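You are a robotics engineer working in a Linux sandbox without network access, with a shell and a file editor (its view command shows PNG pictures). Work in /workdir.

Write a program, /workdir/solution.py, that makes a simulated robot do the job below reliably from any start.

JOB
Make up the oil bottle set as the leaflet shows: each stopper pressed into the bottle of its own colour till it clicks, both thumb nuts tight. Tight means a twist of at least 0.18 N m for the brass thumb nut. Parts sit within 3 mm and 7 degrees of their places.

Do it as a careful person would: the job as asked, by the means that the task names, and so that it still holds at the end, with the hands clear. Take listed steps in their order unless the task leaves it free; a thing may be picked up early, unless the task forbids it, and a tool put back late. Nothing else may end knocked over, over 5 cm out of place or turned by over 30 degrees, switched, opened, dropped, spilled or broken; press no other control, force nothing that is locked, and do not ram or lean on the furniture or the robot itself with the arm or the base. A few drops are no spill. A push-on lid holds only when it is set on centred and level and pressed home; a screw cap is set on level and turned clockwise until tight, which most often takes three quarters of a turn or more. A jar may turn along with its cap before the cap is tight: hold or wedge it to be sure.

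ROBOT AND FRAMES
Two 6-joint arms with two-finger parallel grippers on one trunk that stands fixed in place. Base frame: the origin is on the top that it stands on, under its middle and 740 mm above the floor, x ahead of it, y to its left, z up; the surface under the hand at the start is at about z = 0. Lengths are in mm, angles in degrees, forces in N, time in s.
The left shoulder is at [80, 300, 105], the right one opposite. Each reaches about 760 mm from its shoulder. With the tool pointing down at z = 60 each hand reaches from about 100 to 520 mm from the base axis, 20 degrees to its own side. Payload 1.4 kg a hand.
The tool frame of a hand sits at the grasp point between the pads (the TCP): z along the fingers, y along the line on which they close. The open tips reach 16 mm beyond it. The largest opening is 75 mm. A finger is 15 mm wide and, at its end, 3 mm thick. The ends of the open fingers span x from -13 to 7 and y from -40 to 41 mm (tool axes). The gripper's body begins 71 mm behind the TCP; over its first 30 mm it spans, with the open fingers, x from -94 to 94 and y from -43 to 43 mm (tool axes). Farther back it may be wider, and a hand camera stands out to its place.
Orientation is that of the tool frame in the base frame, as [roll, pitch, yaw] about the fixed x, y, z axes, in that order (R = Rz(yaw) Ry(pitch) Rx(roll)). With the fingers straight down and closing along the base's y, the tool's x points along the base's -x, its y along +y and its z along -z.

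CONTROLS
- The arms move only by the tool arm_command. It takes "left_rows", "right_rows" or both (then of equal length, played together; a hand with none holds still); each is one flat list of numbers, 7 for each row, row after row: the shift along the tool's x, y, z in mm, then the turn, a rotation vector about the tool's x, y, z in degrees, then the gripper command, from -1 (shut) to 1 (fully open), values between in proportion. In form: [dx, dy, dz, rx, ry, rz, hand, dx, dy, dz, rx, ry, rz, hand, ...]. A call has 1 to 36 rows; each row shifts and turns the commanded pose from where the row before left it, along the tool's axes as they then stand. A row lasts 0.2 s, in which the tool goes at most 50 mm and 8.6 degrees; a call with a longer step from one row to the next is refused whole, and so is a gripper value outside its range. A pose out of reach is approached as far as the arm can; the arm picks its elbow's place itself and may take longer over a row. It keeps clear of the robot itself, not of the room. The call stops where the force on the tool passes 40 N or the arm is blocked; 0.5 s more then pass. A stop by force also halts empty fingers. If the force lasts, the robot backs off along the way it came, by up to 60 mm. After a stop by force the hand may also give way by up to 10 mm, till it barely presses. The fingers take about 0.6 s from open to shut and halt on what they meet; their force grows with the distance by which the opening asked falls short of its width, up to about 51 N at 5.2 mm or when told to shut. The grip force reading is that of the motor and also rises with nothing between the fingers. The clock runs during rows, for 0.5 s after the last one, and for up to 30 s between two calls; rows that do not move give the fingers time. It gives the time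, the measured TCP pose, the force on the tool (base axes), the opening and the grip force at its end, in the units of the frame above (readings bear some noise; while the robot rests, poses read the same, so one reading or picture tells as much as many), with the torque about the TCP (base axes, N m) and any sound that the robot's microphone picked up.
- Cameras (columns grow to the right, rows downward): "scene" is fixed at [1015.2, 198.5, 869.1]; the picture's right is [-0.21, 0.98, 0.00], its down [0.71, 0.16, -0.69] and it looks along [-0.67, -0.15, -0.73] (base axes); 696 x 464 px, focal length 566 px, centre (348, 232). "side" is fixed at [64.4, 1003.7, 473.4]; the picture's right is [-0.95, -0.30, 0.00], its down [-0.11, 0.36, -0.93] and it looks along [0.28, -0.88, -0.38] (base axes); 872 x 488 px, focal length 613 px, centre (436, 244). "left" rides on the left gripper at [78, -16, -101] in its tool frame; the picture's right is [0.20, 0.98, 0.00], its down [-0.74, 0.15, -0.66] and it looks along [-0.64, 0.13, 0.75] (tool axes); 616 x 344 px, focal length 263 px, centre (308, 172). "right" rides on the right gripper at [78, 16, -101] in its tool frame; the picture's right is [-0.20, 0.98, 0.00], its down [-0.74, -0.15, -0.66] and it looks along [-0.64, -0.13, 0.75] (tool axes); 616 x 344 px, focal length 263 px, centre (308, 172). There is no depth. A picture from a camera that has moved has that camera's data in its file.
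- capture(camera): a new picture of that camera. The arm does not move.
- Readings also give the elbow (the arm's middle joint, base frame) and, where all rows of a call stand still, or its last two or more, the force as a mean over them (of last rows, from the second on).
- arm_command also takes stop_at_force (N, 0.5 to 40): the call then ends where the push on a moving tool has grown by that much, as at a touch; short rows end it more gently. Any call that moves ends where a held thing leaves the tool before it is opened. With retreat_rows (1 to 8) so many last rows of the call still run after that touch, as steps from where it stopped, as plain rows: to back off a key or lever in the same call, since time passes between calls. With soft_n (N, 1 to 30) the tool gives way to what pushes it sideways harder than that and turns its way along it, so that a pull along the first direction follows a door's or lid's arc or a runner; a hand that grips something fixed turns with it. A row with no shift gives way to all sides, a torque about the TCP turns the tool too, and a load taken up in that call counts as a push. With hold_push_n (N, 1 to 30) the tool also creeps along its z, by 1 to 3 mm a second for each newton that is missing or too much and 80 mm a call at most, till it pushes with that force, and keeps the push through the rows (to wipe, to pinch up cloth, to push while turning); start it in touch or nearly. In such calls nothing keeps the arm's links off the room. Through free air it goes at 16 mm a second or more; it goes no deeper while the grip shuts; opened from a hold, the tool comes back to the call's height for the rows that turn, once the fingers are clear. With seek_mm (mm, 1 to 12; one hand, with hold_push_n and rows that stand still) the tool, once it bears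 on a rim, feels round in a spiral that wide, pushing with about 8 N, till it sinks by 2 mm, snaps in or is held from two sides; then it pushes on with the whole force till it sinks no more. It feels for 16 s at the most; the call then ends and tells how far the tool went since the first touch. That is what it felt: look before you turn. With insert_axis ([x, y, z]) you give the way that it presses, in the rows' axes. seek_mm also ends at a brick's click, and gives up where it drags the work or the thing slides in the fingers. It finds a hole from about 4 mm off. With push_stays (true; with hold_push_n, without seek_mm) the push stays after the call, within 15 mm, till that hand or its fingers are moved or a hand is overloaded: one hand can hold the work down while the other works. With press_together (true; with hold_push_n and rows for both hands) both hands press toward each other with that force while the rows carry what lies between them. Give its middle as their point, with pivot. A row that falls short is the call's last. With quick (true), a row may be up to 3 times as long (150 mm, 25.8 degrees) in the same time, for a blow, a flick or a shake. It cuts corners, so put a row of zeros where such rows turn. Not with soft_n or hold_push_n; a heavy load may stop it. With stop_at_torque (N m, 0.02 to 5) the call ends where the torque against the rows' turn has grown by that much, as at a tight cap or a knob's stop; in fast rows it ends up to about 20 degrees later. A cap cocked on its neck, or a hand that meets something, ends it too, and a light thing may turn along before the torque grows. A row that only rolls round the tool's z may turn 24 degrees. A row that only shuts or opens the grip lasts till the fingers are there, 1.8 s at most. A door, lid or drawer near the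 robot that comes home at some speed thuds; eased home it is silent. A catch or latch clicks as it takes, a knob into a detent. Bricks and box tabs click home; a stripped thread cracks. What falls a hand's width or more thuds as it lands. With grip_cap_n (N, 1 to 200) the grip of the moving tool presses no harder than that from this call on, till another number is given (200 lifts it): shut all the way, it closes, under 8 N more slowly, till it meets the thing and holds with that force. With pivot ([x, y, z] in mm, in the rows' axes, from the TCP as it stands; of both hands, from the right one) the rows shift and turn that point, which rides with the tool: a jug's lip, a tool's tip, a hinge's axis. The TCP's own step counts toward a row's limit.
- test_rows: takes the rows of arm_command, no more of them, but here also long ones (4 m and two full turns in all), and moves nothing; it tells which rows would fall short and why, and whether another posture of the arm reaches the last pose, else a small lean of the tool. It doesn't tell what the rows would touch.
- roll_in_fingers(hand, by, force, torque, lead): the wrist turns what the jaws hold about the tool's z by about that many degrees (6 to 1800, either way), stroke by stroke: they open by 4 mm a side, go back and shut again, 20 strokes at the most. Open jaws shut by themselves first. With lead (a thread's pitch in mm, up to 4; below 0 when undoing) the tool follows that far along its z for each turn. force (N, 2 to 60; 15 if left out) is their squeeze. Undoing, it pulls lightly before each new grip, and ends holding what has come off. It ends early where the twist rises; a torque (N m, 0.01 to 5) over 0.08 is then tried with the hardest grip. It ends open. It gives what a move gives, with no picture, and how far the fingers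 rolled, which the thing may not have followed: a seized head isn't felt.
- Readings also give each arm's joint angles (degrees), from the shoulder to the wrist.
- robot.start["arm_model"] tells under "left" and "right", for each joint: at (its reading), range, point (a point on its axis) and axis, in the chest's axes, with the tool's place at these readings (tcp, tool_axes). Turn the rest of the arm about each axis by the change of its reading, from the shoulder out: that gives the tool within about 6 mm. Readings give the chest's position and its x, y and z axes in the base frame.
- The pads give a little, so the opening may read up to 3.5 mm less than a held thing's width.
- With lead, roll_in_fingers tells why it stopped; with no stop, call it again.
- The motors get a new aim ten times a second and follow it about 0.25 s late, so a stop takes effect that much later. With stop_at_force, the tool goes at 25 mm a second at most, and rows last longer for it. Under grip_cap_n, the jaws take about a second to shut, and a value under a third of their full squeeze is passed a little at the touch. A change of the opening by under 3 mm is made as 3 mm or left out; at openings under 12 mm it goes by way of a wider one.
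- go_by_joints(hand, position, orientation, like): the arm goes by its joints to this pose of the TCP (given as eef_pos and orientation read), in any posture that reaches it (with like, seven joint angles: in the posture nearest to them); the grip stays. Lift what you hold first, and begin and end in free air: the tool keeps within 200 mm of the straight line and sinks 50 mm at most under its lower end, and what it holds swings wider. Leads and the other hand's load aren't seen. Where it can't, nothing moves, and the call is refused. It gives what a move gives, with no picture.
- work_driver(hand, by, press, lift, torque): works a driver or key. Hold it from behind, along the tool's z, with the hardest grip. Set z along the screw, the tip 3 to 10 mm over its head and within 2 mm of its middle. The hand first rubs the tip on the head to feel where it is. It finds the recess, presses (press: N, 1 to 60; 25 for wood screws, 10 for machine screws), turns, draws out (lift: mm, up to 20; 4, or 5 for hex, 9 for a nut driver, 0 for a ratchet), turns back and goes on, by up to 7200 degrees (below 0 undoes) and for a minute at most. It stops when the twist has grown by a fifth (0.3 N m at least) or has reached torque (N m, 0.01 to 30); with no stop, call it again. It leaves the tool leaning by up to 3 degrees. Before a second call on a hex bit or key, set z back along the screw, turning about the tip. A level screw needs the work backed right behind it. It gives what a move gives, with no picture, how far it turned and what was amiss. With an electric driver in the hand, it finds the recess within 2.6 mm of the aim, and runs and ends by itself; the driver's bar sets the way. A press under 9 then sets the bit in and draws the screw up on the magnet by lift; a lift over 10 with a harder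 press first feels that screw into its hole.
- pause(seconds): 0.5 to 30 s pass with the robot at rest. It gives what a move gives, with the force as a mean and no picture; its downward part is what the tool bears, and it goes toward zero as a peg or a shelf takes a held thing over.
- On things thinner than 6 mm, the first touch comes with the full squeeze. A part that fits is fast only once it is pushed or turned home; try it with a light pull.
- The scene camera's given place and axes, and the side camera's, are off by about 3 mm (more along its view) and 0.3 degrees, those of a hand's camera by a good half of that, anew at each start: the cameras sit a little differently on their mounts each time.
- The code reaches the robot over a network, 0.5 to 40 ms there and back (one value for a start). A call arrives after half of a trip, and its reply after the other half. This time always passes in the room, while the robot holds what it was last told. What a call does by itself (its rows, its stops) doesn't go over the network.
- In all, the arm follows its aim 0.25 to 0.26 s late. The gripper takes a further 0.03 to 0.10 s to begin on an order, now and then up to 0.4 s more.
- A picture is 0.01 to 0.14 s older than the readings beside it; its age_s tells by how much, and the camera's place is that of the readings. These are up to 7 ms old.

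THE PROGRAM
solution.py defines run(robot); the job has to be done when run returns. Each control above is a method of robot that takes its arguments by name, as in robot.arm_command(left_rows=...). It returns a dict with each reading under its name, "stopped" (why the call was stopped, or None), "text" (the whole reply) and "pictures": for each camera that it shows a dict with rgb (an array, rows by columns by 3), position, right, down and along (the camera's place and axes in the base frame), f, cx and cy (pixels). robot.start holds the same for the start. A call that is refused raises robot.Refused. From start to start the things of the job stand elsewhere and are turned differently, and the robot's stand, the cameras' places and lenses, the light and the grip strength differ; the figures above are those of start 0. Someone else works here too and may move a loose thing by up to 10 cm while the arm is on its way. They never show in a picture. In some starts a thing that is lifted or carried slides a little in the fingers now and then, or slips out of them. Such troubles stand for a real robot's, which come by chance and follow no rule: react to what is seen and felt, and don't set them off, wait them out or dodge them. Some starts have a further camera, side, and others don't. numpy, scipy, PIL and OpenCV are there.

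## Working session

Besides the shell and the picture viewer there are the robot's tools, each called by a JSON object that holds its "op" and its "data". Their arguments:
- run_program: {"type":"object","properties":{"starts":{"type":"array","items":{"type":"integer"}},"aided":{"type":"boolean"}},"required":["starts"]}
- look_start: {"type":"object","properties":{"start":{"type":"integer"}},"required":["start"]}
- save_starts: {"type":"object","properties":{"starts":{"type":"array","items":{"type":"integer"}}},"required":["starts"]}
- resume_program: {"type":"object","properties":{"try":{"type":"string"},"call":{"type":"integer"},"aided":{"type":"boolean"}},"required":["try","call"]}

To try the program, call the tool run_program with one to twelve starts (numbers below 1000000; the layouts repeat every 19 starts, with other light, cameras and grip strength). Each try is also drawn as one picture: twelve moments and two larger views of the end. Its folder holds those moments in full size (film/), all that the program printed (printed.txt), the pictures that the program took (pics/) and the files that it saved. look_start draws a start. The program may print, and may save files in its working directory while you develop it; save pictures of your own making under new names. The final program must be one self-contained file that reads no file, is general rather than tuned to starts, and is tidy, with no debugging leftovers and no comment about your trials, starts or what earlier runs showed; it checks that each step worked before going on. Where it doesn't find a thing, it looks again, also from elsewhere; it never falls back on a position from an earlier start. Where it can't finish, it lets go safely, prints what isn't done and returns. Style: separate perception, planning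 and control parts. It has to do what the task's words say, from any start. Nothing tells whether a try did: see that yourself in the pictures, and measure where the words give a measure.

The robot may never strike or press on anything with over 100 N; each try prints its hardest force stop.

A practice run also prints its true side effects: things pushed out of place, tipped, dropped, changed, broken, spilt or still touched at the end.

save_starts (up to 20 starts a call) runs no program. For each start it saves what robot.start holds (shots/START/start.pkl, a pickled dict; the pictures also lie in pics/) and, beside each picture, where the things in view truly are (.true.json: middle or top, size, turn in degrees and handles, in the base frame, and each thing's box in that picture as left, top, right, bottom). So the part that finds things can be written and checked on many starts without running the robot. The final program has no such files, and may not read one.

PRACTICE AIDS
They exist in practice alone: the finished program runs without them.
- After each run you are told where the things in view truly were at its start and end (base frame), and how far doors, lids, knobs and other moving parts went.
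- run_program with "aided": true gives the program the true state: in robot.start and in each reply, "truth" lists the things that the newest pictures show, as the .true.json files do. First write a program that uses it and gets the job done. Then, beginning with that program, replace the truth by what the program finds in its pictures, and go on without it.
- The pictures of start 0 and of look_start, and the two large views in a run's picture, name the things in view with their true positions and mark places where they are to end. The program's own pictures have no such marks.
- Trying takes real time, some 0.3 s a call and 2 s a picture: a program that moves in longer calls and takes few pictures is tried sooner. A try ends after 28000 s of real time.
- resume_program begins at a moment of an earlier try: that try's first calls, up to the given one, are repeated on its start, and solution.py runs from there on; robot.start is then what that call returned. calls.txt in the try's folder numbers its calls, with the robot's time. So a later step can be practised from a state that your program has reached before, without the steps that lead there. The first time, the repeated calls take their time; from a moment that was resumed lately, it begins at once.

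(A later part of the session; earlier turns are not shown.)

```bash
cd /workdir; cat src/e_vision.py
```

```text
# ======================================================================
# Perception: fitting a shape to a picture
# ======================================================================
def ramp(value, zero, one):
    return np.clip((value - zero) / (one - zero), 0, 1)


def likeness(tones, paint):
    """How much tones (lightness, redness, blueness) look like a paint, from 0 to 1."""
    light, red, blue = cv2.split(cv2.GaussianBlur(tones, (0, 0), 1) if paint == "white" else tones)
    colour, hue = cv2.cartToPolar(red, -blue, angleInDegrees=True)
    tests = {
        "oak": ((colour, 0.2, 0.31), (hue, 32, 42), (hue, 78, 69), (light, -2, -1.4)),
        "beech": ((colour, 0.08, 0.16), (colour + 0.15 * light, 0.45, 0.3), (hue, 30, 42),
                  (hue, 78, 68)),
        "brass": ((colour + 0.5 * light.clip(0), 0.3, 0.5), (hue, 61, 69), (hue, 115, 100)),
        "pale": ((colour, 0.07, 0.14), (colour + 0.3 * light, 0.4, 0.3), (hue, 38, 48),
                 (hue, 85, 72), (light, -1.0, -0.4)),
        "dark": ((colour, 0.16, 0.28), (hue, 12, 24), (hue, 60, 51), (light, -0.1, -0.45)),
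        "green": ((red, -0.06, -0.14), (blue, 0.02, -0.05)),
        "blue": ((blue - red, 0.15, 0.3), (blue, 0.03, 0.12)),
        "black": ((light, -0.5, -1.1), (red, -0.02, 0.07), (blue, -0.5, -0.3)),
        "white": ((red, 0.015, 0.04), (colour, 0.26, 0.16), (light, -1.0, -0.5)),
    }[paint]
    return np.min([ramp(*test) for test in tests], 0)


class Lens:
    """How a camera sees points that are given in its axes."""

    def __init__(self, data, blockers):
        self.focal, self.centre = data["f"], np.array([data["cx"], data["cy"]]) - 0.5
        self.size = np.array(np.shape(data["rgb"])[1::-1])
        self.blockers, self.balls = blockers, np.zeros((0, 4))

    def project(self, points):
        return points[..., :2] / np.maximum(points[..., 2:], 10) * self.focal + self.centre

    def rays(self, pixels):
        pixels = np.asarray(pixels, float)
        return np.concatenate([(pixels - self.centre) / self.focal, 0 * pixels[..., :1] + 1], -1)

    def shows(self, points):
        """Which points, in the camera's axes, lie in the picture and not behind the robot."""
        shown = (points[:, 2] > 25) & (np.abs(self.project(points) - self.size / 2)
                                       < self.size / 2 - 4).all(1)
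        for solid in self.blockers:
            shown[shown] = ~solid.hides(points[shown], np.zeros(3), 2.0)
        sight = unit(points[shown])
        along = sight @ self.balls[:, :3].T
        hit = dot(self.balls[:, :3], self.balls[:, :3]) - along ** 2 < self.balls[:, 3] ** 2
        shown[shown] = ~(hit & (along > 0) & (along < dot(sight, points[shown])[:, None])).any(1)
        return shown


class Picture(Lens):
    """A camera's picture, prepared for finding edges and paints."""

    def __init__(self, data, camera, blockers):
        super().__init__(data, blockers)
        self.camera, self.maps = camera, {}
        self.rgb = np.asarray(data["rgb"], np.float32)
        self.channels = self.rgb @ np.float32([[1 / 3, 0.7, -0.5], [1 / 3, 0, 1], [1 / 3, -0.7, -0.5]])

    def tones(self):
        """Each pixel's lightness, redness and blueness against those of the table."""
        if "tones" not in self.maps:
            logs = np.log(cv2.GaussianBlur(self.rgb, (0, 0), 0.6) + 10)
            tones = logs @ np.float32([[1 / 3, 1, 0], [1 / 3, -1, -1], [1 / 3, 0, 1]])
            pixels = np.mgrid[0:self.size[0]:6, 0:self.size[1]:6].reshape(2, -1).T
            pose = self.camera.where()
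            rays = self.rays(pixels) @ pose[:3, :3].T
            ground = pose[:3, 3] - rays * pose[2, 3] / np.minimum(rays[:, 2:], -1e-3)
            bare = (np.abs(ground[:, :2] - (270, 50)) < (380, 650)).all(1)
            bare[bare] = self.shows(carry(inverse(pose), ground[bare]))
            self.maps["tones"] = tones - self.camera.table_tone(
                tones[pixels[bare, 1], pixels[bare, 0]])
        return self.maps["tones"]

    def paint(self, name):
        """How much each pixel looks like a paint, from 0 to 1."""
        if name not in self.maps:
            self.maps[name] = likeness(self.tones(), name)
        return self.maps[name]

    def flow(self):
        """The edges' strength (up to 1) and direction, as twice their angle."""
        if "flow" not in self.maps:
            smooth = cv2.GaussianBlur(self.channels, (0, 0), 0.7)
            gx, gy = (cv2.Sobel(smooth, cv2.CV_32F, *way, scale=1 / 8) for way in ((1, 0), (0, 1)))
            xx, yy, xy = (cv2.transform(a * b, np.ones((1, 3))) for a, b in ((gx, gx), (gy, gy), (gx, gy)))
            norm = xx + yy + (1.5 + 0.03 * smooth[..., 0]) ** 2
            self.maps["flow"] = np.dstack([(xx - yy) / norm, 2 * xy / norm])
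        return self.maps["flow"]

    def blurred(self, name, blur):
        if (name, blur) not in self.maps:
            image = self.flow() if name == "flow" else self.paint(name)
            self.maps[name, blur] = cv2.GaussianBlur(image, (0, 0), blur) if blur > 1 else image
        return self.maps[name, blur]


def sample(image, pixels):
    """The image's values at an array of rows of pixels."""
    return cv2.remap(image, pixels.astype(np.float32), None, cv2.INTER_LINEAR,
                     borderMode=cv2.BORDER_REPLICATE)


def unhidden(points, things):
    """Which points, in a camera's axes, lie behind none of these things (kind, pose)."""
    free, sight = np.ones(len(points), bool), unit(points)
    for kind, pose in things:
        middle = carry(pose, kind.middle)
        along = sight @ middle
        near = free & (middle @ middle - along ** 2 < kind.size ** 2 / 4)
        near &= along - kind.size / 2 < dot(sight, points)
        if near.any():
            back = inverse(pose)
            own = carry(back, points[near])
            free[near] = ~np.any([solid.hides(own, back[:3, 3], 0.7) for solid in kind.shape.solids], 0)
    return free


class Contour:
    """The points on a shape's edges that a picture should show, at a pose in the camera's axes."""

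    def __init__(self, picture, shape, pose, others=(), most=400):
        self.picture = picture
        eye = inverse(pose)[:3, 3]
        points, across, paints, outer = shape.outline(eye)

        def thinned(keep, count):
            return keep[np.linspace(0, len(keep) - 1, min(count, len(keep))).astype(int)]

        def exposed(keep):
            near = points[keep] + unit(eye - points[keep]) * 1.5
            return keep[~np.any([solid.hides(near, eye, -0.5) for solid in shape.solids], 0)]

        def in_view(keep):
            keep = keep[picture.shows(carry(pose, points[keep]))]
            return keep[unhidden(carry(pose, points[keep]), others)]

        whole = exposed(thinned(np.arange(len(points)), 2 * most))
        keep = in_view(whole)
        self.share = len(keep) / max(len(whole), 1)
        if 5 < len(keep) < most / 4 and len(points) > 2 * most > 500:
            keep = exposed(in_view(np.arange(len(points))))
        keep = thinned(keep, most)
        self.points, self.across = points[keep], across[keep]
        self.paints, self.outer = paints[keep], outer[keep]

    def __len__(self):
        return len(self.points)

    def absorb(self, other, pose):
        """Adds the points of another contour, which has this pose in the first one's axes."""
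        self.points = np.vstack([self.points, carry(pose, other.points)])
        self.across = np.vstack([self.across, other.across @ pose[:3, :3].T])
        self.paints, self.outer = np.r_[self.paints, other.paints], np.r_[self.outer, other.outer]

    def drawn(self, pose, pick=slice(None)):
        """The pixels of the points and the edges' normals there, at one pose or at many."""
        across = self.across[pick] @ np.swapaxes(pose[..., :2, :3], -1, -2)
        return self.picture.project(carry(pose, self.points[pick])), unit(across)

    def slopes(self, pose):
        """How far each pixel moves, in its two axes, for a step of the pose."""
        seen = carry(pose, self.points)
        lens = np.zeros((len(seen), 2, 3))
        lens[:, 0, 0] = lens[:, 1, 1] = 1
        lens[:, :, 2] = -seen[:, :2] / seen[:, 2:]
        lens = lens * (self.picture.focal / seen[:, 2, None, None]) @ pose[:3, :3]
        return np.concatenate([np.cross(self.points[:, None], lens), lens], 2)

    def scores(self, poses, blur, most=90):
        """How well the edges and paints agree with the picture at each pose."""
        pick = np.unique(np.linspace(0, len(self) - 1, most).astype(int))
        pixels, normals = self.drawn(poses, pick)
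        flow = sample(self.picture.blurred("flow", blur), pixels)
        nx, ny = normals[..., 0], normals[..., 1]
        score = (flow[..., 0] * (nx * nx - ny * ny) + flow[..., 1] * 2 * nx * ny) * blur ** 0.6
        for paint in set(self.paints[pick]) - {PAINTS.index("crease")}:
            image, mine = self.picture.blurred(PAINTS[paint], blur), self.paints[pick] == paint
            aside = normals[:, mine] * (0.8 + blur * 0.7)
            score[:, mine] += 0.7 * (sample(image, pixels[:, mine] - aside) - 0.6
                                     * self.outer[pick][mine] * sample(image, pixels[:, mine] + aside))
        return score.mean(1)

    def offsets(self, pose, reach):
        """How far along its normal each point's nearest edge lies, and how clear that is."""
        pixels, normals = self.drawn(pose)
        steps = np.arange(-reach - 1.5, reach + 1.51, 0.5)
        line = pixels[:, None] + normals[:, None] * steps[:, None]
        along = normals[:, None, ::-1] * (1, -1)
        values = sum(sample(self.picture.channels, line + along * k) for k in (-1, 0, 1)) / 3
        rise = np.linalg.norm(values[:, 4:] + values[:, 3:-1] - values[:, 1:-3] - values[:, :-4],
                              axis=2) / 2
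        clear = (rise / (0.04 * values[:, 2:-2, 0] + 2.5))[:, 1:-1]
        steps = steps[3:-3]
        clear = (clear > 0.8) * clear ** 2 / (clear ** 2 + 4)
        clear *= (rise[:, 1:-1] >= rise[:, :-2]) & (rise[:, 1:-1] > rise[:, 2:])
        best = (clear * np.exp(-(steps / reach) ** 2 * 1.4)).argmax(1)
        rows = np.arange(len(best))
        before, peak, after = (rise[rows, best + k] for k in range(3))
        fine = 0.25 * (before - after) / np.minimum(before - 2 * peak + after, -1e-6)
        return steps[best] + np.clip(fine, -0.5, 0.5), clear[rows, best]


def root_of(covariance):
    values, vectors = np.linalg.eigh(covariance)
    return vectors * np.sqrt(np.maximum(values, 0))


def search(contour, pose, covariance, effort=1200):
    """The best-scoring pose within the uncertainty about a pose, coarse to fine; and its score."""
    root = root_of(covariance)
    moves = contour.slopes(pose) @ root
    sizes, ways = np.linalg.eigh(np.einsum("nai,naj->ij", moves, moves) / len(moves))
    sizes, root = np.sqrt(np.maximum(sizes, 1e-9)), root @ ways
    blur = 1
    while blur < 16 and np.prod(np.maximum(1, 2.2 * sizes / blur)) > effort:
        blur *= 2
    random = np.random.default_rng(0)
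    count = int(np.clip(3 * np.prod(np.maximum(1, 2.2 * sizes / blur)), 40, effort))
    tries = random.normal(size=(count, 6)) * 1.35 * (sizes > 0.3 * blur)
    tries[0] = 0
    for blur in [b for b in (16, 8, 4, 2, 1) if b <= blur] + [1]:
        steps = tries @ root.T
        poses = pose @ frame(rot(steps[:, :3]), steps[:, 3:])
        scores = contour.scores(poses, blur)
        best = np.argsort(0.006 * dot(tries, tries) - scores)[:8]
        found = poses[best[0]], scores[best[0]]
        jitter = random.normal(size=(effort // 50, 8, 6)) * np.minimum(0.7, 0.6 * blur / sizes)
        jitter[0] = 0
        tries = (tries[best] + jitter).reshape(-1, 6)
    return found


class Fit:
    """A contour's pose, drawn onto the picture's edges from a start, under a prior."""

    def __init__(self, contour, start, prior, covariance, reaches=(3, 2.5, 2)):
        self.contour, self.pose = contour, start
        for reach in reaches:
            offsets, clear = contour.offsets(self.pose, reach)
            pixels, normals = contour.drawn(self.pose)
            slopes = np.einsum("na,nai->ni", normals, contour.slopes(self.pose))
            length = len(np.unique((pixels / 3).astype(int), axis=0))
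            trust = np.sqrt(20 * length) / len(contour) / (0.25 * reach) ** 2
            away, step = step_between(self.pose, prior), np.zeros(6)
            for _ in range(4):
                weights = trust * clear / (1 + ((offsets - slopes @ step) / (0.25 * reach)) ** 2)
                self.information = (slopes.T * weights) @ slopes
                pull = (slopes.T * weights) @ offsets
                step = away + covariance @ np.linalg.solve(
                    np.eye(6) + self.information @ covariance, pull - self.information @ away)
            self.pose, self.pull = nudged(self.pose, step), pull - self.information @ step
        self.length = length
        self.matched = np.mean((np.abs(offsets - slopes @ step) < 0.9) * np.minimum(2.5 * clear, 1))
        away = step_between(self.pose, prior)
        self.surprise = away @ np.linalg.solve(covariance + spread(0.1, 0.2), away)

    def painted(self):
        """How much of what lies just inside the contour has the right paint."""
        contour = self.contour
        pixels, normals = contour.drawn(self.pose)
        inside = [sample(contour.picture.paint(PAINTS[paint]),
                         (pixels - 1.5 * normals)[None, contour.paints == paint])[0]
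                  for paint in set(contour.paints) - {PAINTS.index("crease")}]
        return min([part.mean() for part in inside if len(part) > 0.2 * len(contour)], default=0)

    def measurement(self):
        """The pose, information and pull for the filter, less what the shapes may be off."""
        soften = np.linalg.inv(np.eye(6) + self.information @ spread(0.1, 0.15))
        return self.pose, soften @ self.information, soften @ self.pull


class Camera(Node):
    """A camera that is fixed in the room or rides on an arm."""

    def __init__(self, belief, data, arm=None):
        axes = np.array([data["right"], data["down"], data["along"]]).T
        pose = frame(Rotation.from_matrix(axes).as_matrix(), data["position"])
        if arm:
            super().__init__(belief, arm, inverse(arm.reading) @ pose, spread(0.2, 1.8))
        else:
            super().__init__(belief, None, pose, spread(0.35, (3, 3, 6)))
        self.data, self.tones = data, []

    def blockers(self, opening):
        back = inverse(self.pose)
        return [Solid(carry(back, solid.points)) for solid in gripper_solids(opening)]

    def lens(self, opening=None):
        return Lens(self.data, self.blockers(opening) if self.parent else [])

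    def develop(self, data):
        return Picture(data, self, self.blockers(self.parent.opening) if self.parent else [])

    def table_tone(self, tones):
        """The table's tone in a picture, from pixels that look at it or at things on it."""
        usual = np.median(self.tones, 0) if self.tones else np.zeros(3)
        grey = tones[np.abs(tones[:, 1:] - usual[1:]).max(1) < (0.08 if self.tones else 0.22)]
        if len(grey) > 150:
            self.tones.append(np.r_[np.percentile(grey[:, 0], 60), np.median(grey[:, 1:], 0)])
            return np.float32(self.tones[-1])
        return np.float32(usual if self.tones else (4.8, 0, 0))
```

```bash
cd /workdir; cat src/f_world.py src/g_plan.py
```

```text
# ======================================================================
# Perception: finding and following the things
# ======================================================================
TABLE_LOW, TABLE_HIGH = np.array([-80, -760]), np.array([680, 760])
GROUND = np.mgrid[-60:681:20, -680:681:20, 8:9].reshape(3, -1).T
MAST = chain_of_balls((0, 0, 20), (0, 0, 700), 22, 32) + np.outer(np.arange(22) < 3, (0, 0, 0, 24))


class Thing(Node):
    """A thing on the table.  Its freedom is the covariance of the way that it can be nudged."""

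    def __init__(self, belief, name):
        super().__init__(belief, None, np.eye(4), np.zeros((6, 6)))
        self.name, self.kind = name, KINDS[name]
        self.found, self.met, self.credit = False, False, 0.0
        self.freedom, self.fumbles = np.zeros((6, 6)), collections.Counter()

    def middle(self):
        return carry(self.where(), self.kind.middle)

    def carriers(self):
        """The things that it rests on or in, from the lowest up."""
        return self.parent.carriers() + [self.parent] if isinstance(self.parent, Thing) else []

    def points(self):
        """Some points all over it, in the room."""
        return carry(self.where(), (3 * self.kind.bounds + self.kind.middle) / 4)

    def telling(self, covariance):
        """A covariance without the spin that doesn't show on a round thing."""
        shows = np.array([1, 1, self.kind.turns < 24, 1, 1, 1])
        return covariance * np.outer(shows, shows)

    def put(self, parent, pose, covariance, freedom):
        self.belief.reset(self, parent, pose, self.telling(covariance))
        self.found = self.met = True
        self.credit, self.freedom = 1.0, self.telling(freedom)


def level_spread(pose, degrees, millimetres):
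    """A covariance in a pose's axes, from standard deviations along those of the room."""
    back = adjoint(frame(pose[:3, :3].T))
    return back @ spread(np.array(degrees), np.array(millimetres)) @ back.T


def sliding(pose, degrees=1.0, millimetres=1.0):
    return level_spread(pose, (0, 0, degrees), (millimetres, millimetres, 0))


class World:
    """The robot's picture of its table."""

    def __init__(self, robot):
        self.robot, self.belief = robot, Belief()
        self.arms = {name: Arm(self.belief, name, robot.start) for name in SIDES}
        self.cameras = {name: Camera(self.belief, data, self.arms.get(name))
                        for name, data in robot.start["pictures"].items()}
        names = ["caddy", "rack", "rest", "block", "leaflet", "pale divider", "dark divider", "handle",
                 *[colour + " bottle" for colour in COLOURS], *["collar"] * 4, *["nut"] * 2,
                 *[colour + " stopper" for colour in COLOURS]]
        self.things = [Thing(self.belief, name) for name in names]
        self.pictures_taken, self.picture, self.blanks = 0, None, []
        self.coverage = np.zeros(len(GROUND))

    def __getitem__(self, name):
        return self.named(name)[0]

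    def named(self, name):
        return [thing for thing in self.things if thing.name == name]

    def known(self):
        return [thing for thing in self.things
                if thing.found and all(carrier.found for carrier in thing.carriers())]

    def riders(self, thing):
        return [other for other in self.things if other.found and thing in other.carriers()]

    def read(self, readings):
        for arm in self.arms.values():
            arm.read(readings)

    def fence(self):
        """The corners of the ground that the arms stay over."""
        places = np.array([(580, -400), (0, 600)] + [thing.middle()[:2] for thing in self.known()
                                                     if thing.name != "leaflet"])
        return (-220, places[:, 1].min() - 130), places.max(0) + (70, 150)

    def robot_balls(self, arm, joints=None):
        middles, radii = arm_balls(arm.side, arm.bent(arm.joints if joints is None else joints),
                                   hand_balls(arm.side, round(arm.opening)))
        return np.c_[middles, radii]

    def photograph(self, name):
        camera = self.cameras[name]
        picture = camera.develop(self.robot.capture(camera=name)["pictures"][name])
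        balls = np.vstack([MAST] + [self.robot_balls(arm)[:LINK_COUNT - 4 if arm is camera.parent else None]
                                    for arm in self.arms.values()])
        picture.balls = np.c_[carry(inverse(camera.where()), balls[:, :3]), 0.85 * balls[:, 3]]
        self.pictures_taken += 1
        return picture

    def faces(self, name, thing):
        """Whether a thing lies within a camera's picture."""
        camera = self.cameras[name]
        return Lens(camera.data, []).shows(carry(inverse(camera.where()), thing.points())).any()

    def scenery(self, picture, but=()):
        """The kinds of the known things and their poses in a picture's axes."""
        back = inverse(picture.camera.where())
        return [(thing.kind, back @ thing.where()) for thing in self.known() if thing not in but]

    def register(self, picture):
        """Brings a poorly known camera pose near the truth by all known things at once."""
        pose, covariance = self.belief.expect(None, picture.camera)
        if np.trace(covariance[:3, :3]) < (0.9 * RAD) ** 2:
            return
        seen = self.scenery(picture)
        whole = Contour(picture, KINDS["nut"].shape, shift(z=-100))
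        for thing, (kind, place) in zip(self.known(), seen):
            others = [other for other in seen if other[1] is not place]
            whole.absorb(Contour(picture, kind.shape, place, others, int(kind.size / 2)), place)
        if len(whole) > 80:
            found, score = search(whole, np.eye(4), covariance, 3000)
            fit = Fit(whole, found, np.eye(4), covariance, (5, 4, 3))
            if score > 0.35:
                step = step_between(fit.pose, np.eye(4))
                rough = fit.information / 30
                self.belief.observe(None, picture.camera, nudged(pose, step), rough)

    def follow(self, picture, thing, nudges=(0, 3)):
        """Fits a known thing to a picture, if need be allowing that it was nudged by some mm.
        Gives the fit where it is seen, False where it is missing, None without a good view."""
        pose, covariance = self.belief.expect(picture.camera, thing)
        riders = self.riders(thing)
        still = self.scenery(picture, [thing, *riders])

        def contour_at(place):
            change = place @ inverse(thing.where())
            others = still + [(rider.kind, change @ rider.where()) for rider in riders]
            return Contour(picture, thing.kind.shape, place, others)

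        contour = contour_at(pose)
        close = len(contour) and np.linalg.norm(carry(pose, contour.points), axis=1).min() < 170
        if len(contour) < 20 or contour.share < 0.12 and not (close and thing.name == "caddy"):
            return None
        if contour.share < 0.12:
            nudges = (0, 2)
        theories = [(0, nudge) for nudge in nudges]
        if thing.kind.turns == 4 and not thing.carriers():
            theories += [(spin, nudges[-1] / 2) for spin in (15, -15, 30, -30, 45)]
        best, merit = None, 0.5
        for spin, nudge in theories:
            prior = pose @ turn(2, spin * RAD)
            extra = thing.freedom * nudge ** 2 + spread((0, 0, 7 if spin else 0), 0)
            drawn = contour_at(prior) if spin else contour
            if len(drawn) < 20:
                continue
            start = search(drawn, prior, covariance + extra, 1200 + int(60 * nudge))[0]
            if np.abs(drawn.drawn(start)[0] - drawn.drawn(prior)[0]).max() > 4:
                drawn = contour_at(start)
            if len(drawn) < 20:
                continue
            fit = Fit(drawn, start, prior, covariance + extra)
            worth = fit.matched - 0.006 * fit.surprise - 0.06 * np.log1p(nudge) - 0.07 * bool(spin)
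            if worth > merit and fit.length > 8 + nudge and fit.painted() > 0.15:
                best, merit = (fit, spin, extra), worth
            if merit > 0.78:
                break
        if best is None:
            return False if contour.share > 0.45 else None
        fit, spin, extra = best
        if spin:
            self.belief.recast(thing, turn(2, spin * RAD))
        self.belief.loosen(thing, extra + thing.freedom * 0.003)
        self.belief.observe(picture.camera, thing, *fit.measurement())
        return fit

    def look(self, name, *focus, extras=2, nudges=(0, 3)):
        """Takes a picture and follows these things in it, after some large ones that steady
        the camera's pose.  Gives what `follow` says of each."""
        picture = self.photograph(name)
        self.register(picture)
        back, sizes = inverse(picture.camera.where()), {}
        for thing in self.known():
            points = carry(back @ thing.where(), (thing.kind.bounds + thing.kind.middle) / 2)
            if thing not in focus and thing.parent is None and thing.name != "leaflet":
                sizes[thing] = picture.shows(points).mean() * thing.kind.size / np.linalg.norm(points[0])
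        for thing in sorted(sizes, key=sizes.get, reverse=True)[:extras]:
            if sizes[thing] > 0.1:
                self.follow(picture, thing, (0,))
        self.picture = picture
        return [self.follow(picture, thing, nudges) for thing in focus]

    def guesses(self, picture, kind, shape, rest, near):
        """Poses, in the room, at which a kind of thing roughly matches a picture; best first."""
        camera, (mark, paint) = picture.camera.where(), kind.mark
        blur = 2 if kind.size < 100 else 4
        pixels = np.argwhere(picture.blurred(paint, blur)[::blur + 1, ::blur + 1].T > 0.2) * (blur + 1)
        rays = picture.rays(pixels) @ camera[:3, :3].T
        mark = carry(rest, mark)
        places = camera[:3, 3] + rays * (mark[2] - camera[2, 3]) / np.minimum(rays[:, 2:], -1e-3)
        far = TABLE_HIGH + (150 if kind is KINDS["leaflet"] else 0, 0)
        keep = ((places[:, :2] > TABLE_LOW) & (places[:, :2] < far)).all(1)
        if near is not None:
            keep &= np.linalg.norm(places[:, :2] - near[:2], axis=1) < near[2]
        back, others = inverse(camera), self.scenery(picture)
        keep[keep] = picture.shows(carry(back, places[keep]))
        keep[keep] = unhidden(carry(back, places[keep]), others)
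        places, tiles = places[keep], pixels[keep] // (24 * blur) @ (1, 100)
        upright = rest[2, 2] > 0.99
        yaws = np.arange(0, 360 / kind.turns if upright else 360, 30 if blur == 2 else 12) * RAD
        if kind is KINDS["leaflet"]:
            yaws = np.arange(-126, -50, 6) * RAD
        found = []
        for tile in np.unique(tiles):
            best = (0.15, None)
            for yaw in yaws:
                poses = moved(turn(2, yaw) @ moved(rest, -mark), places[tiles == tile])
                contour = Contour(picture, shape, back @ poses[len(poses) // 2], most=50)
                if contour.share > 0.3:
                    scores = contour.scores(back @ poses, blur) * contour.share ** 0.3
                    best = max(best, (scores.max(), poses[scores.argmax()]), key=lambda item: item[0])
            if best[1] is not None:
                found.append(best)
        return [pose for _, pose in sorted(found, key=lambda item: -item[0])]

    def find(self, picture, name, near=None):
        """Looks over a picture, or near a place (x, y, radius), for the missing things of a name."""
        missing, kind = [thing for thing in self.named(name) if not thing.found], KINDS[name]
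        if not missing:
            return
        camera, doubt = self.belief.expect(None, picture.camera)
        shape, fits = kind.shape if missing[0].met else kind.loaded, []
        riders = [(rider.kind, inverse(missing[0].where()) @ rider.where())
                  for rider in self.riders(missing[0])]
        for rest in kind.rests:
            for guess in self.guesses(picture, kind, shape, rest, near)[:len(missing) + 3]:
                pose = inverse(camera) @ guess
                back = adjoint(inverse(pose))
                wide = sliding(guess, 10 if kind.size < 100 else 5, 6) + back @ doubt @ back.T
                start = search(Contour(picture, shape, pose), pose, wide)[0]
                others = self.scenery(picture) + [(rider, start @ place) for rider, place in riders]
                contour = Contour(picture, shape, start, others)
                if len(contour) > 20 and contour.share > (0.2 if riders else 0.35):
                    fit = Fit(contour, start, pose, wide)
                    score = contour.scores(fit.pose[None], 1)[0]
                    if fit.matched > 0.6 and fit.painted() > 0.35 and score > 0.5 and fit.length > 10:
                        fits.append((score * contour.share ** 0.3, guess, fit))
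        for _, guess, fit in sorted(fits, key=lambda item: -item[0]):
            place = camera @ fit.pose
            refuted = fit.pose[2, 3] > 400 and any(
                blank == name and np.linalg.norm(place[:2, 3] - at[:2]) < 18 for blank, at in self.blanks)
            if missing and not refuted and self.is_vacant(kind, place):
                missing.sort(key=lambda thing: np.linalg.norm(thing.middle() - place[:3, 3]))
                self.admit(missing.pop(0), guess, picture, fit)

    def is_vacant(self, kind, pose):
        points = carry(pose, np.vstack([kind.middles, (kind.bounds + kind.middle) / 2]))
        return all(thing.kind.distance(carry(inverse(thing.where()), points)).min() > -1
                   for thing in self.known()) and np.hypot(*pose[:2, 3]) > 60

    def admit(self, thing, guess, picture, fit):
        """Takes a thing that was found, and what it carries, into the filter."""
        lying, before, met = guess[2, 2] < 0.99, thing.where(), thing.met
        doubt = level_spread(guess, 2.0 if lying else 0.05, 0.6 if lying else 0.05)
        thing.put(None, guess, sliding(guess, 30, 50) + doubt, sliding(guess, 50 / thing.kind.size))
        self.belief.observe(picture.camera, thing, *fit.measurement())
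        if met and thing.kind.turns == 2 and dot(before[:3, 0], thing.pose[:3, 0]) < 0:
            self.belief.recast(thing, turn(2, np.pi))
        for name, at in () if met else thing.kind.carries:
            self[name].put(thing, shift(*at), spread((1.5, 0.1, 0.4), (0.8, 0.6, 0.2)),
                           spread((1, 0.1, 0.3), (1, 0.5, 0.1)))

    def lose(self, thing):
        """Notes that a thing isn't where it was taken to be; it stays an obstacle there."""
        self.belief.hand_over(thing, None)
        thing.found = False
        self.coverage *= ramp(np.linalg.norm(GROUND - thing.middle(), axis=1), 120, 400)

    def recheck(self, picture, thing, fit):
        """Looks afresh for a thing on the table that a near picture doesn't show as expected."""
        if fit is None or thing.parent is not None or fit and fit.matched > 0.75:
            return bool(fit)
        thing.found = False
        self.find(picture, thing.name, (*thing.middle()[:2], 25 if fit else 140))
        if not thing.found and not fit:
            self.blanks.append((thing.name, thing.where()[:3, 3]))
            self.lose(thing)
        thing.found |= bool(fit)
        return thing.found

    def inspect(self, name):
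        """Takes a picture, checks all known things in it and looks for the missing ones."""
        self.look(name, extras=3)
        picture = self.picture
        for thing in self.known():
            fit = self.follow(picture, thing, (0, 3) if thing.kind.size < 150 else (0, 3, 12, 45))
            if fit:
                thing.credit = min(thing.credit + 1, 3)
            elif fit is False and thing.parent is None:
                thing.credit -= 1.2
                if thing.credit < 0:
                    self.lose(thing)
        for thing in {thing.name: thing for thing in self.things}.values():
            if thing.met or thing.name not in ("pale divider", "dark divider", "handle"):
                self.find(picture, thing.name)
        seen = carry(inverse(picture.camera.where()), GROUND)
        sharpness = np.minimum(picture.focal / np.linalg.norm(seen, axis=1), 1) ** 2
        self.coverage += sharpness * (picture.shows(seen) & unhidden(seen, self.scenery(picture)))
        return picture

    def unseen_place(self):
        """The middle of the part of the table where missing things most likely lie."""
        likely = np.exp(-((np.abs(GROUND[:, :2] - (340, 0)) / (330, 600)) ** 4).sum(1))
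        for thing in self.things:
            if thing.met and not thing.found:
                likely += 8 * np.exp(-(np.linalg.norm((GROUND - thing.middle())[:, :2], axis=1) / 90) ** 2)
        for thing in self.known():
            likely *= thing.kind.distance(carry(inverse(thing.where()), GROUND)) > 4
        likely *= np.exp(-4 * self.coverage) * (np.hypot(GROUND[:, 0], GROUND[:, 1]) > 60)
        nearness = np.exp(-(cdist(GROUND, GROUND) / 90) ** 2)
        weights = likely * nearness[(nearness @ likely).argmax()]
        return GROUND[np.argsort(-weights)[:14]]

    def label_votes(self, picture):
        """Above zero if the picture shows the caddy's label along its -y, below zero if along +y."""
        caddy, votes = self["caddy"], 0.0
        pose = self.belief.between(picture.camera, caddy)[0]
        others = self.scenery(picture, [caddy])
        for side in (-1, 1):
            redness = []
            for xs in ((-15, -9, -3, 3, 9, 15), (-46, -40, -34, 34, 40, 46)):
                points = carry(pose, [(x, 68.5 * side, z) for x in xs for z in (23, 26, 29)])
                facing = dot(unit(points), pose[:3, 1] * side) < -0.2
                points = points[facing & picture.shows(points) & unhidden(points, others)]
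                if len(points) > 5:
                    tones = sample(picture.tones(), picture.project(points)[None])[0]
                    redness.append(np.median(tones[:, 1] + 0.5 * tones[:, 2]))
            if len(redness) == 2:
                votes -= side * np.clip((redness[0] - redness[1] - 0.2) / 0.15, -1, 1)
        return votes
# ======================================================================
# Planning: room to move in, and ways through it
# ======================================================================
FAR = 45.0
JOINT_WEIGHTS = np.array([1.0, 1.0, 0.9, 0.6, 0.5, 0.35])


class Space:
    """The room that an arm has, with its fingers so far open and a load (kind, pose in the tool).

    Obstacles are pairs of kind and pose."""

    def __init__(self, world, arm, obstacles, opening, load=None, company=True):
        self.arm, self.load = arm, load
        self.most_lean = load[0].most_lean * RAD if load else 0
        self.held = hand_balls(arm.side, round(opening))
        self.tips = LINK_COUNT + np.flatnonzero(self.held[:, 2] > -10)
        if load:
            balls = load[0].balls
            self.held = np.vstack([self.held, np.c_[carry(load[1], balls[:, :3]), balls[:, 3]]])
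        self.obstacles = [(kind, inverse(pose), carry(pose, kind.bounds)) for kind, pose in obstacles]
        self.balls = [MAST] + [world.robot_balls(other, None if company else parking(other.side))
                               for other in world.arms.values() if other is not arm]
        self.balls = [part[part[:, 3] > 12] for part in self.balls]
        self.low, self.high = world.fence()

    def clearance(self, joints):
        """How far the arm stays from everything at these readings, up to FAR."""
        shape, joints = joints.shape[:-1], joints.reshape(-1, 6)
        result = np.full(len(joints), -99.0)
        usable = np.flatnonzero(joint_room(joints) > 0)
        for part in np.array_split(usable, len(usable) // 500 + 1) if len(usable) else ():
            result[part] = self._gaps(joints[part]).min(1)
        return np.minimum(result, FAR).reshape(shape)

    def _gaps(self, joints):
        middles, radii = arm_balls(self.arm.side, self.arm.bent(joints), self.held)
        middles = carry(self.arm.base(), middles)
        gaps = middles[..., 2] - radii
        gaps[:, self.tips] += 10
        walls = np.minimum(middles[..., :2] - self.low, self.high - middles[..., :2]).min(-1)
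        gaps = np.minimum(gaps, walls - radii + 15)
        low, high = middles - (radii + FAR)[:, None], middles + (radii + FAR)[:, None]
        lowest, highest = low.min(1), high.max(1)

        def near(points):
            least, most = points.min(0), points.max(0)
            rows = np.flatnonzero(((lowest < most) & (highest > least)).all(1))
            row, ball = np.nonzero(((low[rows] < most) & (high[rows] > least)).all(2))
            return rows[row], ball

        for kind, back, bounds in self.obstacles:
            at = near(bounds)
            gaps[at] = np.minimum(gaps[at], kind.distance(carry(back, middles[at])) - radii[at[1]])
        for balls in self.balls:
            at = near(np.vstack([balls[:, :3] - balls[:, 3:], balls[:, :3] + balls[:, 3:]]))
            apart = (cdist(middles[at], balls[:, :3]) - balls[:, 3]).min(1)
            gaps[at] = np.minimum(gaps[at], apart - radii[at[1]] - 10)
        foot = np.tile([[(60, 300 * self.arm.side, z) for z in (25, 70, 105)]], (len(joints), 1, 1))
        own = np.concatenate([foot, middles[:, :5]], 1)
        bulk = LINK_COUNT + np.flatnonzero(self.held[:, 3] > 4)
        apart = np.linalg.norm(middles[:, bulk, None] - own[:, None], axis=-1).min(-1)
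        gaps[:, bulk] = np.minimum(gaps[:, bulk], apart - radii[bulk] - 36)
        return np.c_[gaps, 4 + 2 * room_to_itself(self.arm.side, joints)]

    def lean(self, joints):
        """By how much the load leans from upright."""
        return np.arccos(np.clip(self.arm.tool_at(joints)[..., 2, :3] @ self.load[1][:3, 2], -1, 1))


def joint_distance(first, second):
    return np.linalg.norm((first - second) * JOINT_WEIGHTS, axis=-1)


LIFTS = np.array([(0, -1, 0, 0, 0, 0), (0, 0, -1, 0, 0, 0), (0, -1, 0.7, 0, 0, 0),
                  (0, -0.4, -0.8, 1.2, 0, 0)])


def within_range(joints, room=0.1 * RAD):
    return np.clip(joints, JOINT_LOW + room, JOINT_HIGH - room)


def stations(start, goal, count, width):
    """Joint angles that a way might pass: some lifted off its ends, and some at random."""
    random = np.random.default_rng(count)
    lifts = np.vstack([LIFTS * size * RAD for size in (5, 11, 19, 30)])
    part = np.clip(random.uniform(-0.3, 1.3, (count, 1)), 0, 1)
    scatter = random.normal(size=(count, 6)) * random.uniform(0, width * RAD, (count, 1))
    scatter += LIFTS[random.integers(0, 4, count)] * random.uniform(0, 2 * width * RAD, (count, 1))
    return within_range(np.vstack([start + lifts, goal + lifts,
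                                   start + (goal - start) * part + scatter]), 1.5 * RAD)


def find_way(space, start, goal):
    """Waypoints in joint space that lead to the goal with room to spare; None if none is found."""
    ends = np.array([start, goal])
    at_ends = space.clearance(within_range(ends))
    at_ends = np.minimum(at_ends - 1, at_ends * 0.8)

    def want(joints, margin):
        """How much room is lacking at each of these joint angles."""
        away = joint_distance(joints[:, None], ends) / RAD
        lack = np.minimum(margin, (at_ends + 0.6 * away).min(1)) - space.clearance(within_range(joints))
        return np.maximum(lack, (space.lean(joints) - space.most_lean) / RAD) if space.most_lean else lack

    for margin, count, width in ((22, 0, 0), (22, 200, 14), (15, 600, 25), (9, 900, 30), (4, 999, 15)):
        nodes = stations(start, goal, count, width)
        nodes = np.vstack([ends, nodes[want(nodes, margin + 4) < 0][:160]])
        lengths = joint_distance(nodes[:, None], nodes)
        costs, checked = lengths + 0.08, set()
        for _ in range(100):
            total, before = dijkstra(costs, indices=0, return_predecessors=True)
            if not np.isfinite(total[1]):
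                break
            route = [1]
            while route[0] != 0:
                route.insert(0, before[route[0]])
            for edge in sorted(set(zip(route[:-1], route[1:])) - checked):
                joints = np.linspace(*nodes[list(edge)], int(lengths[edge] / (1.5 * RAD)) + 3)
                lack = want(joints, margin)
                if lack.max() > 0:
                    away = joint_distance(nodes, joints[lack.argmax()])
                    costs += 0.15 * (away[:, None] + away < 1.02 * lengths)
                    costs[edge] = costs[edge[::-1]] = np.inf
                    break
                checked.add(edge)
            else:
                return nodes[route[1:]]
    return None


def parking(side):
    """High joint angles from which the hand's camera overlooks its side of the table."""
    return np.array([10 * side, -48, 16, -4, -30 * side, 90 * side]) * RAD
```

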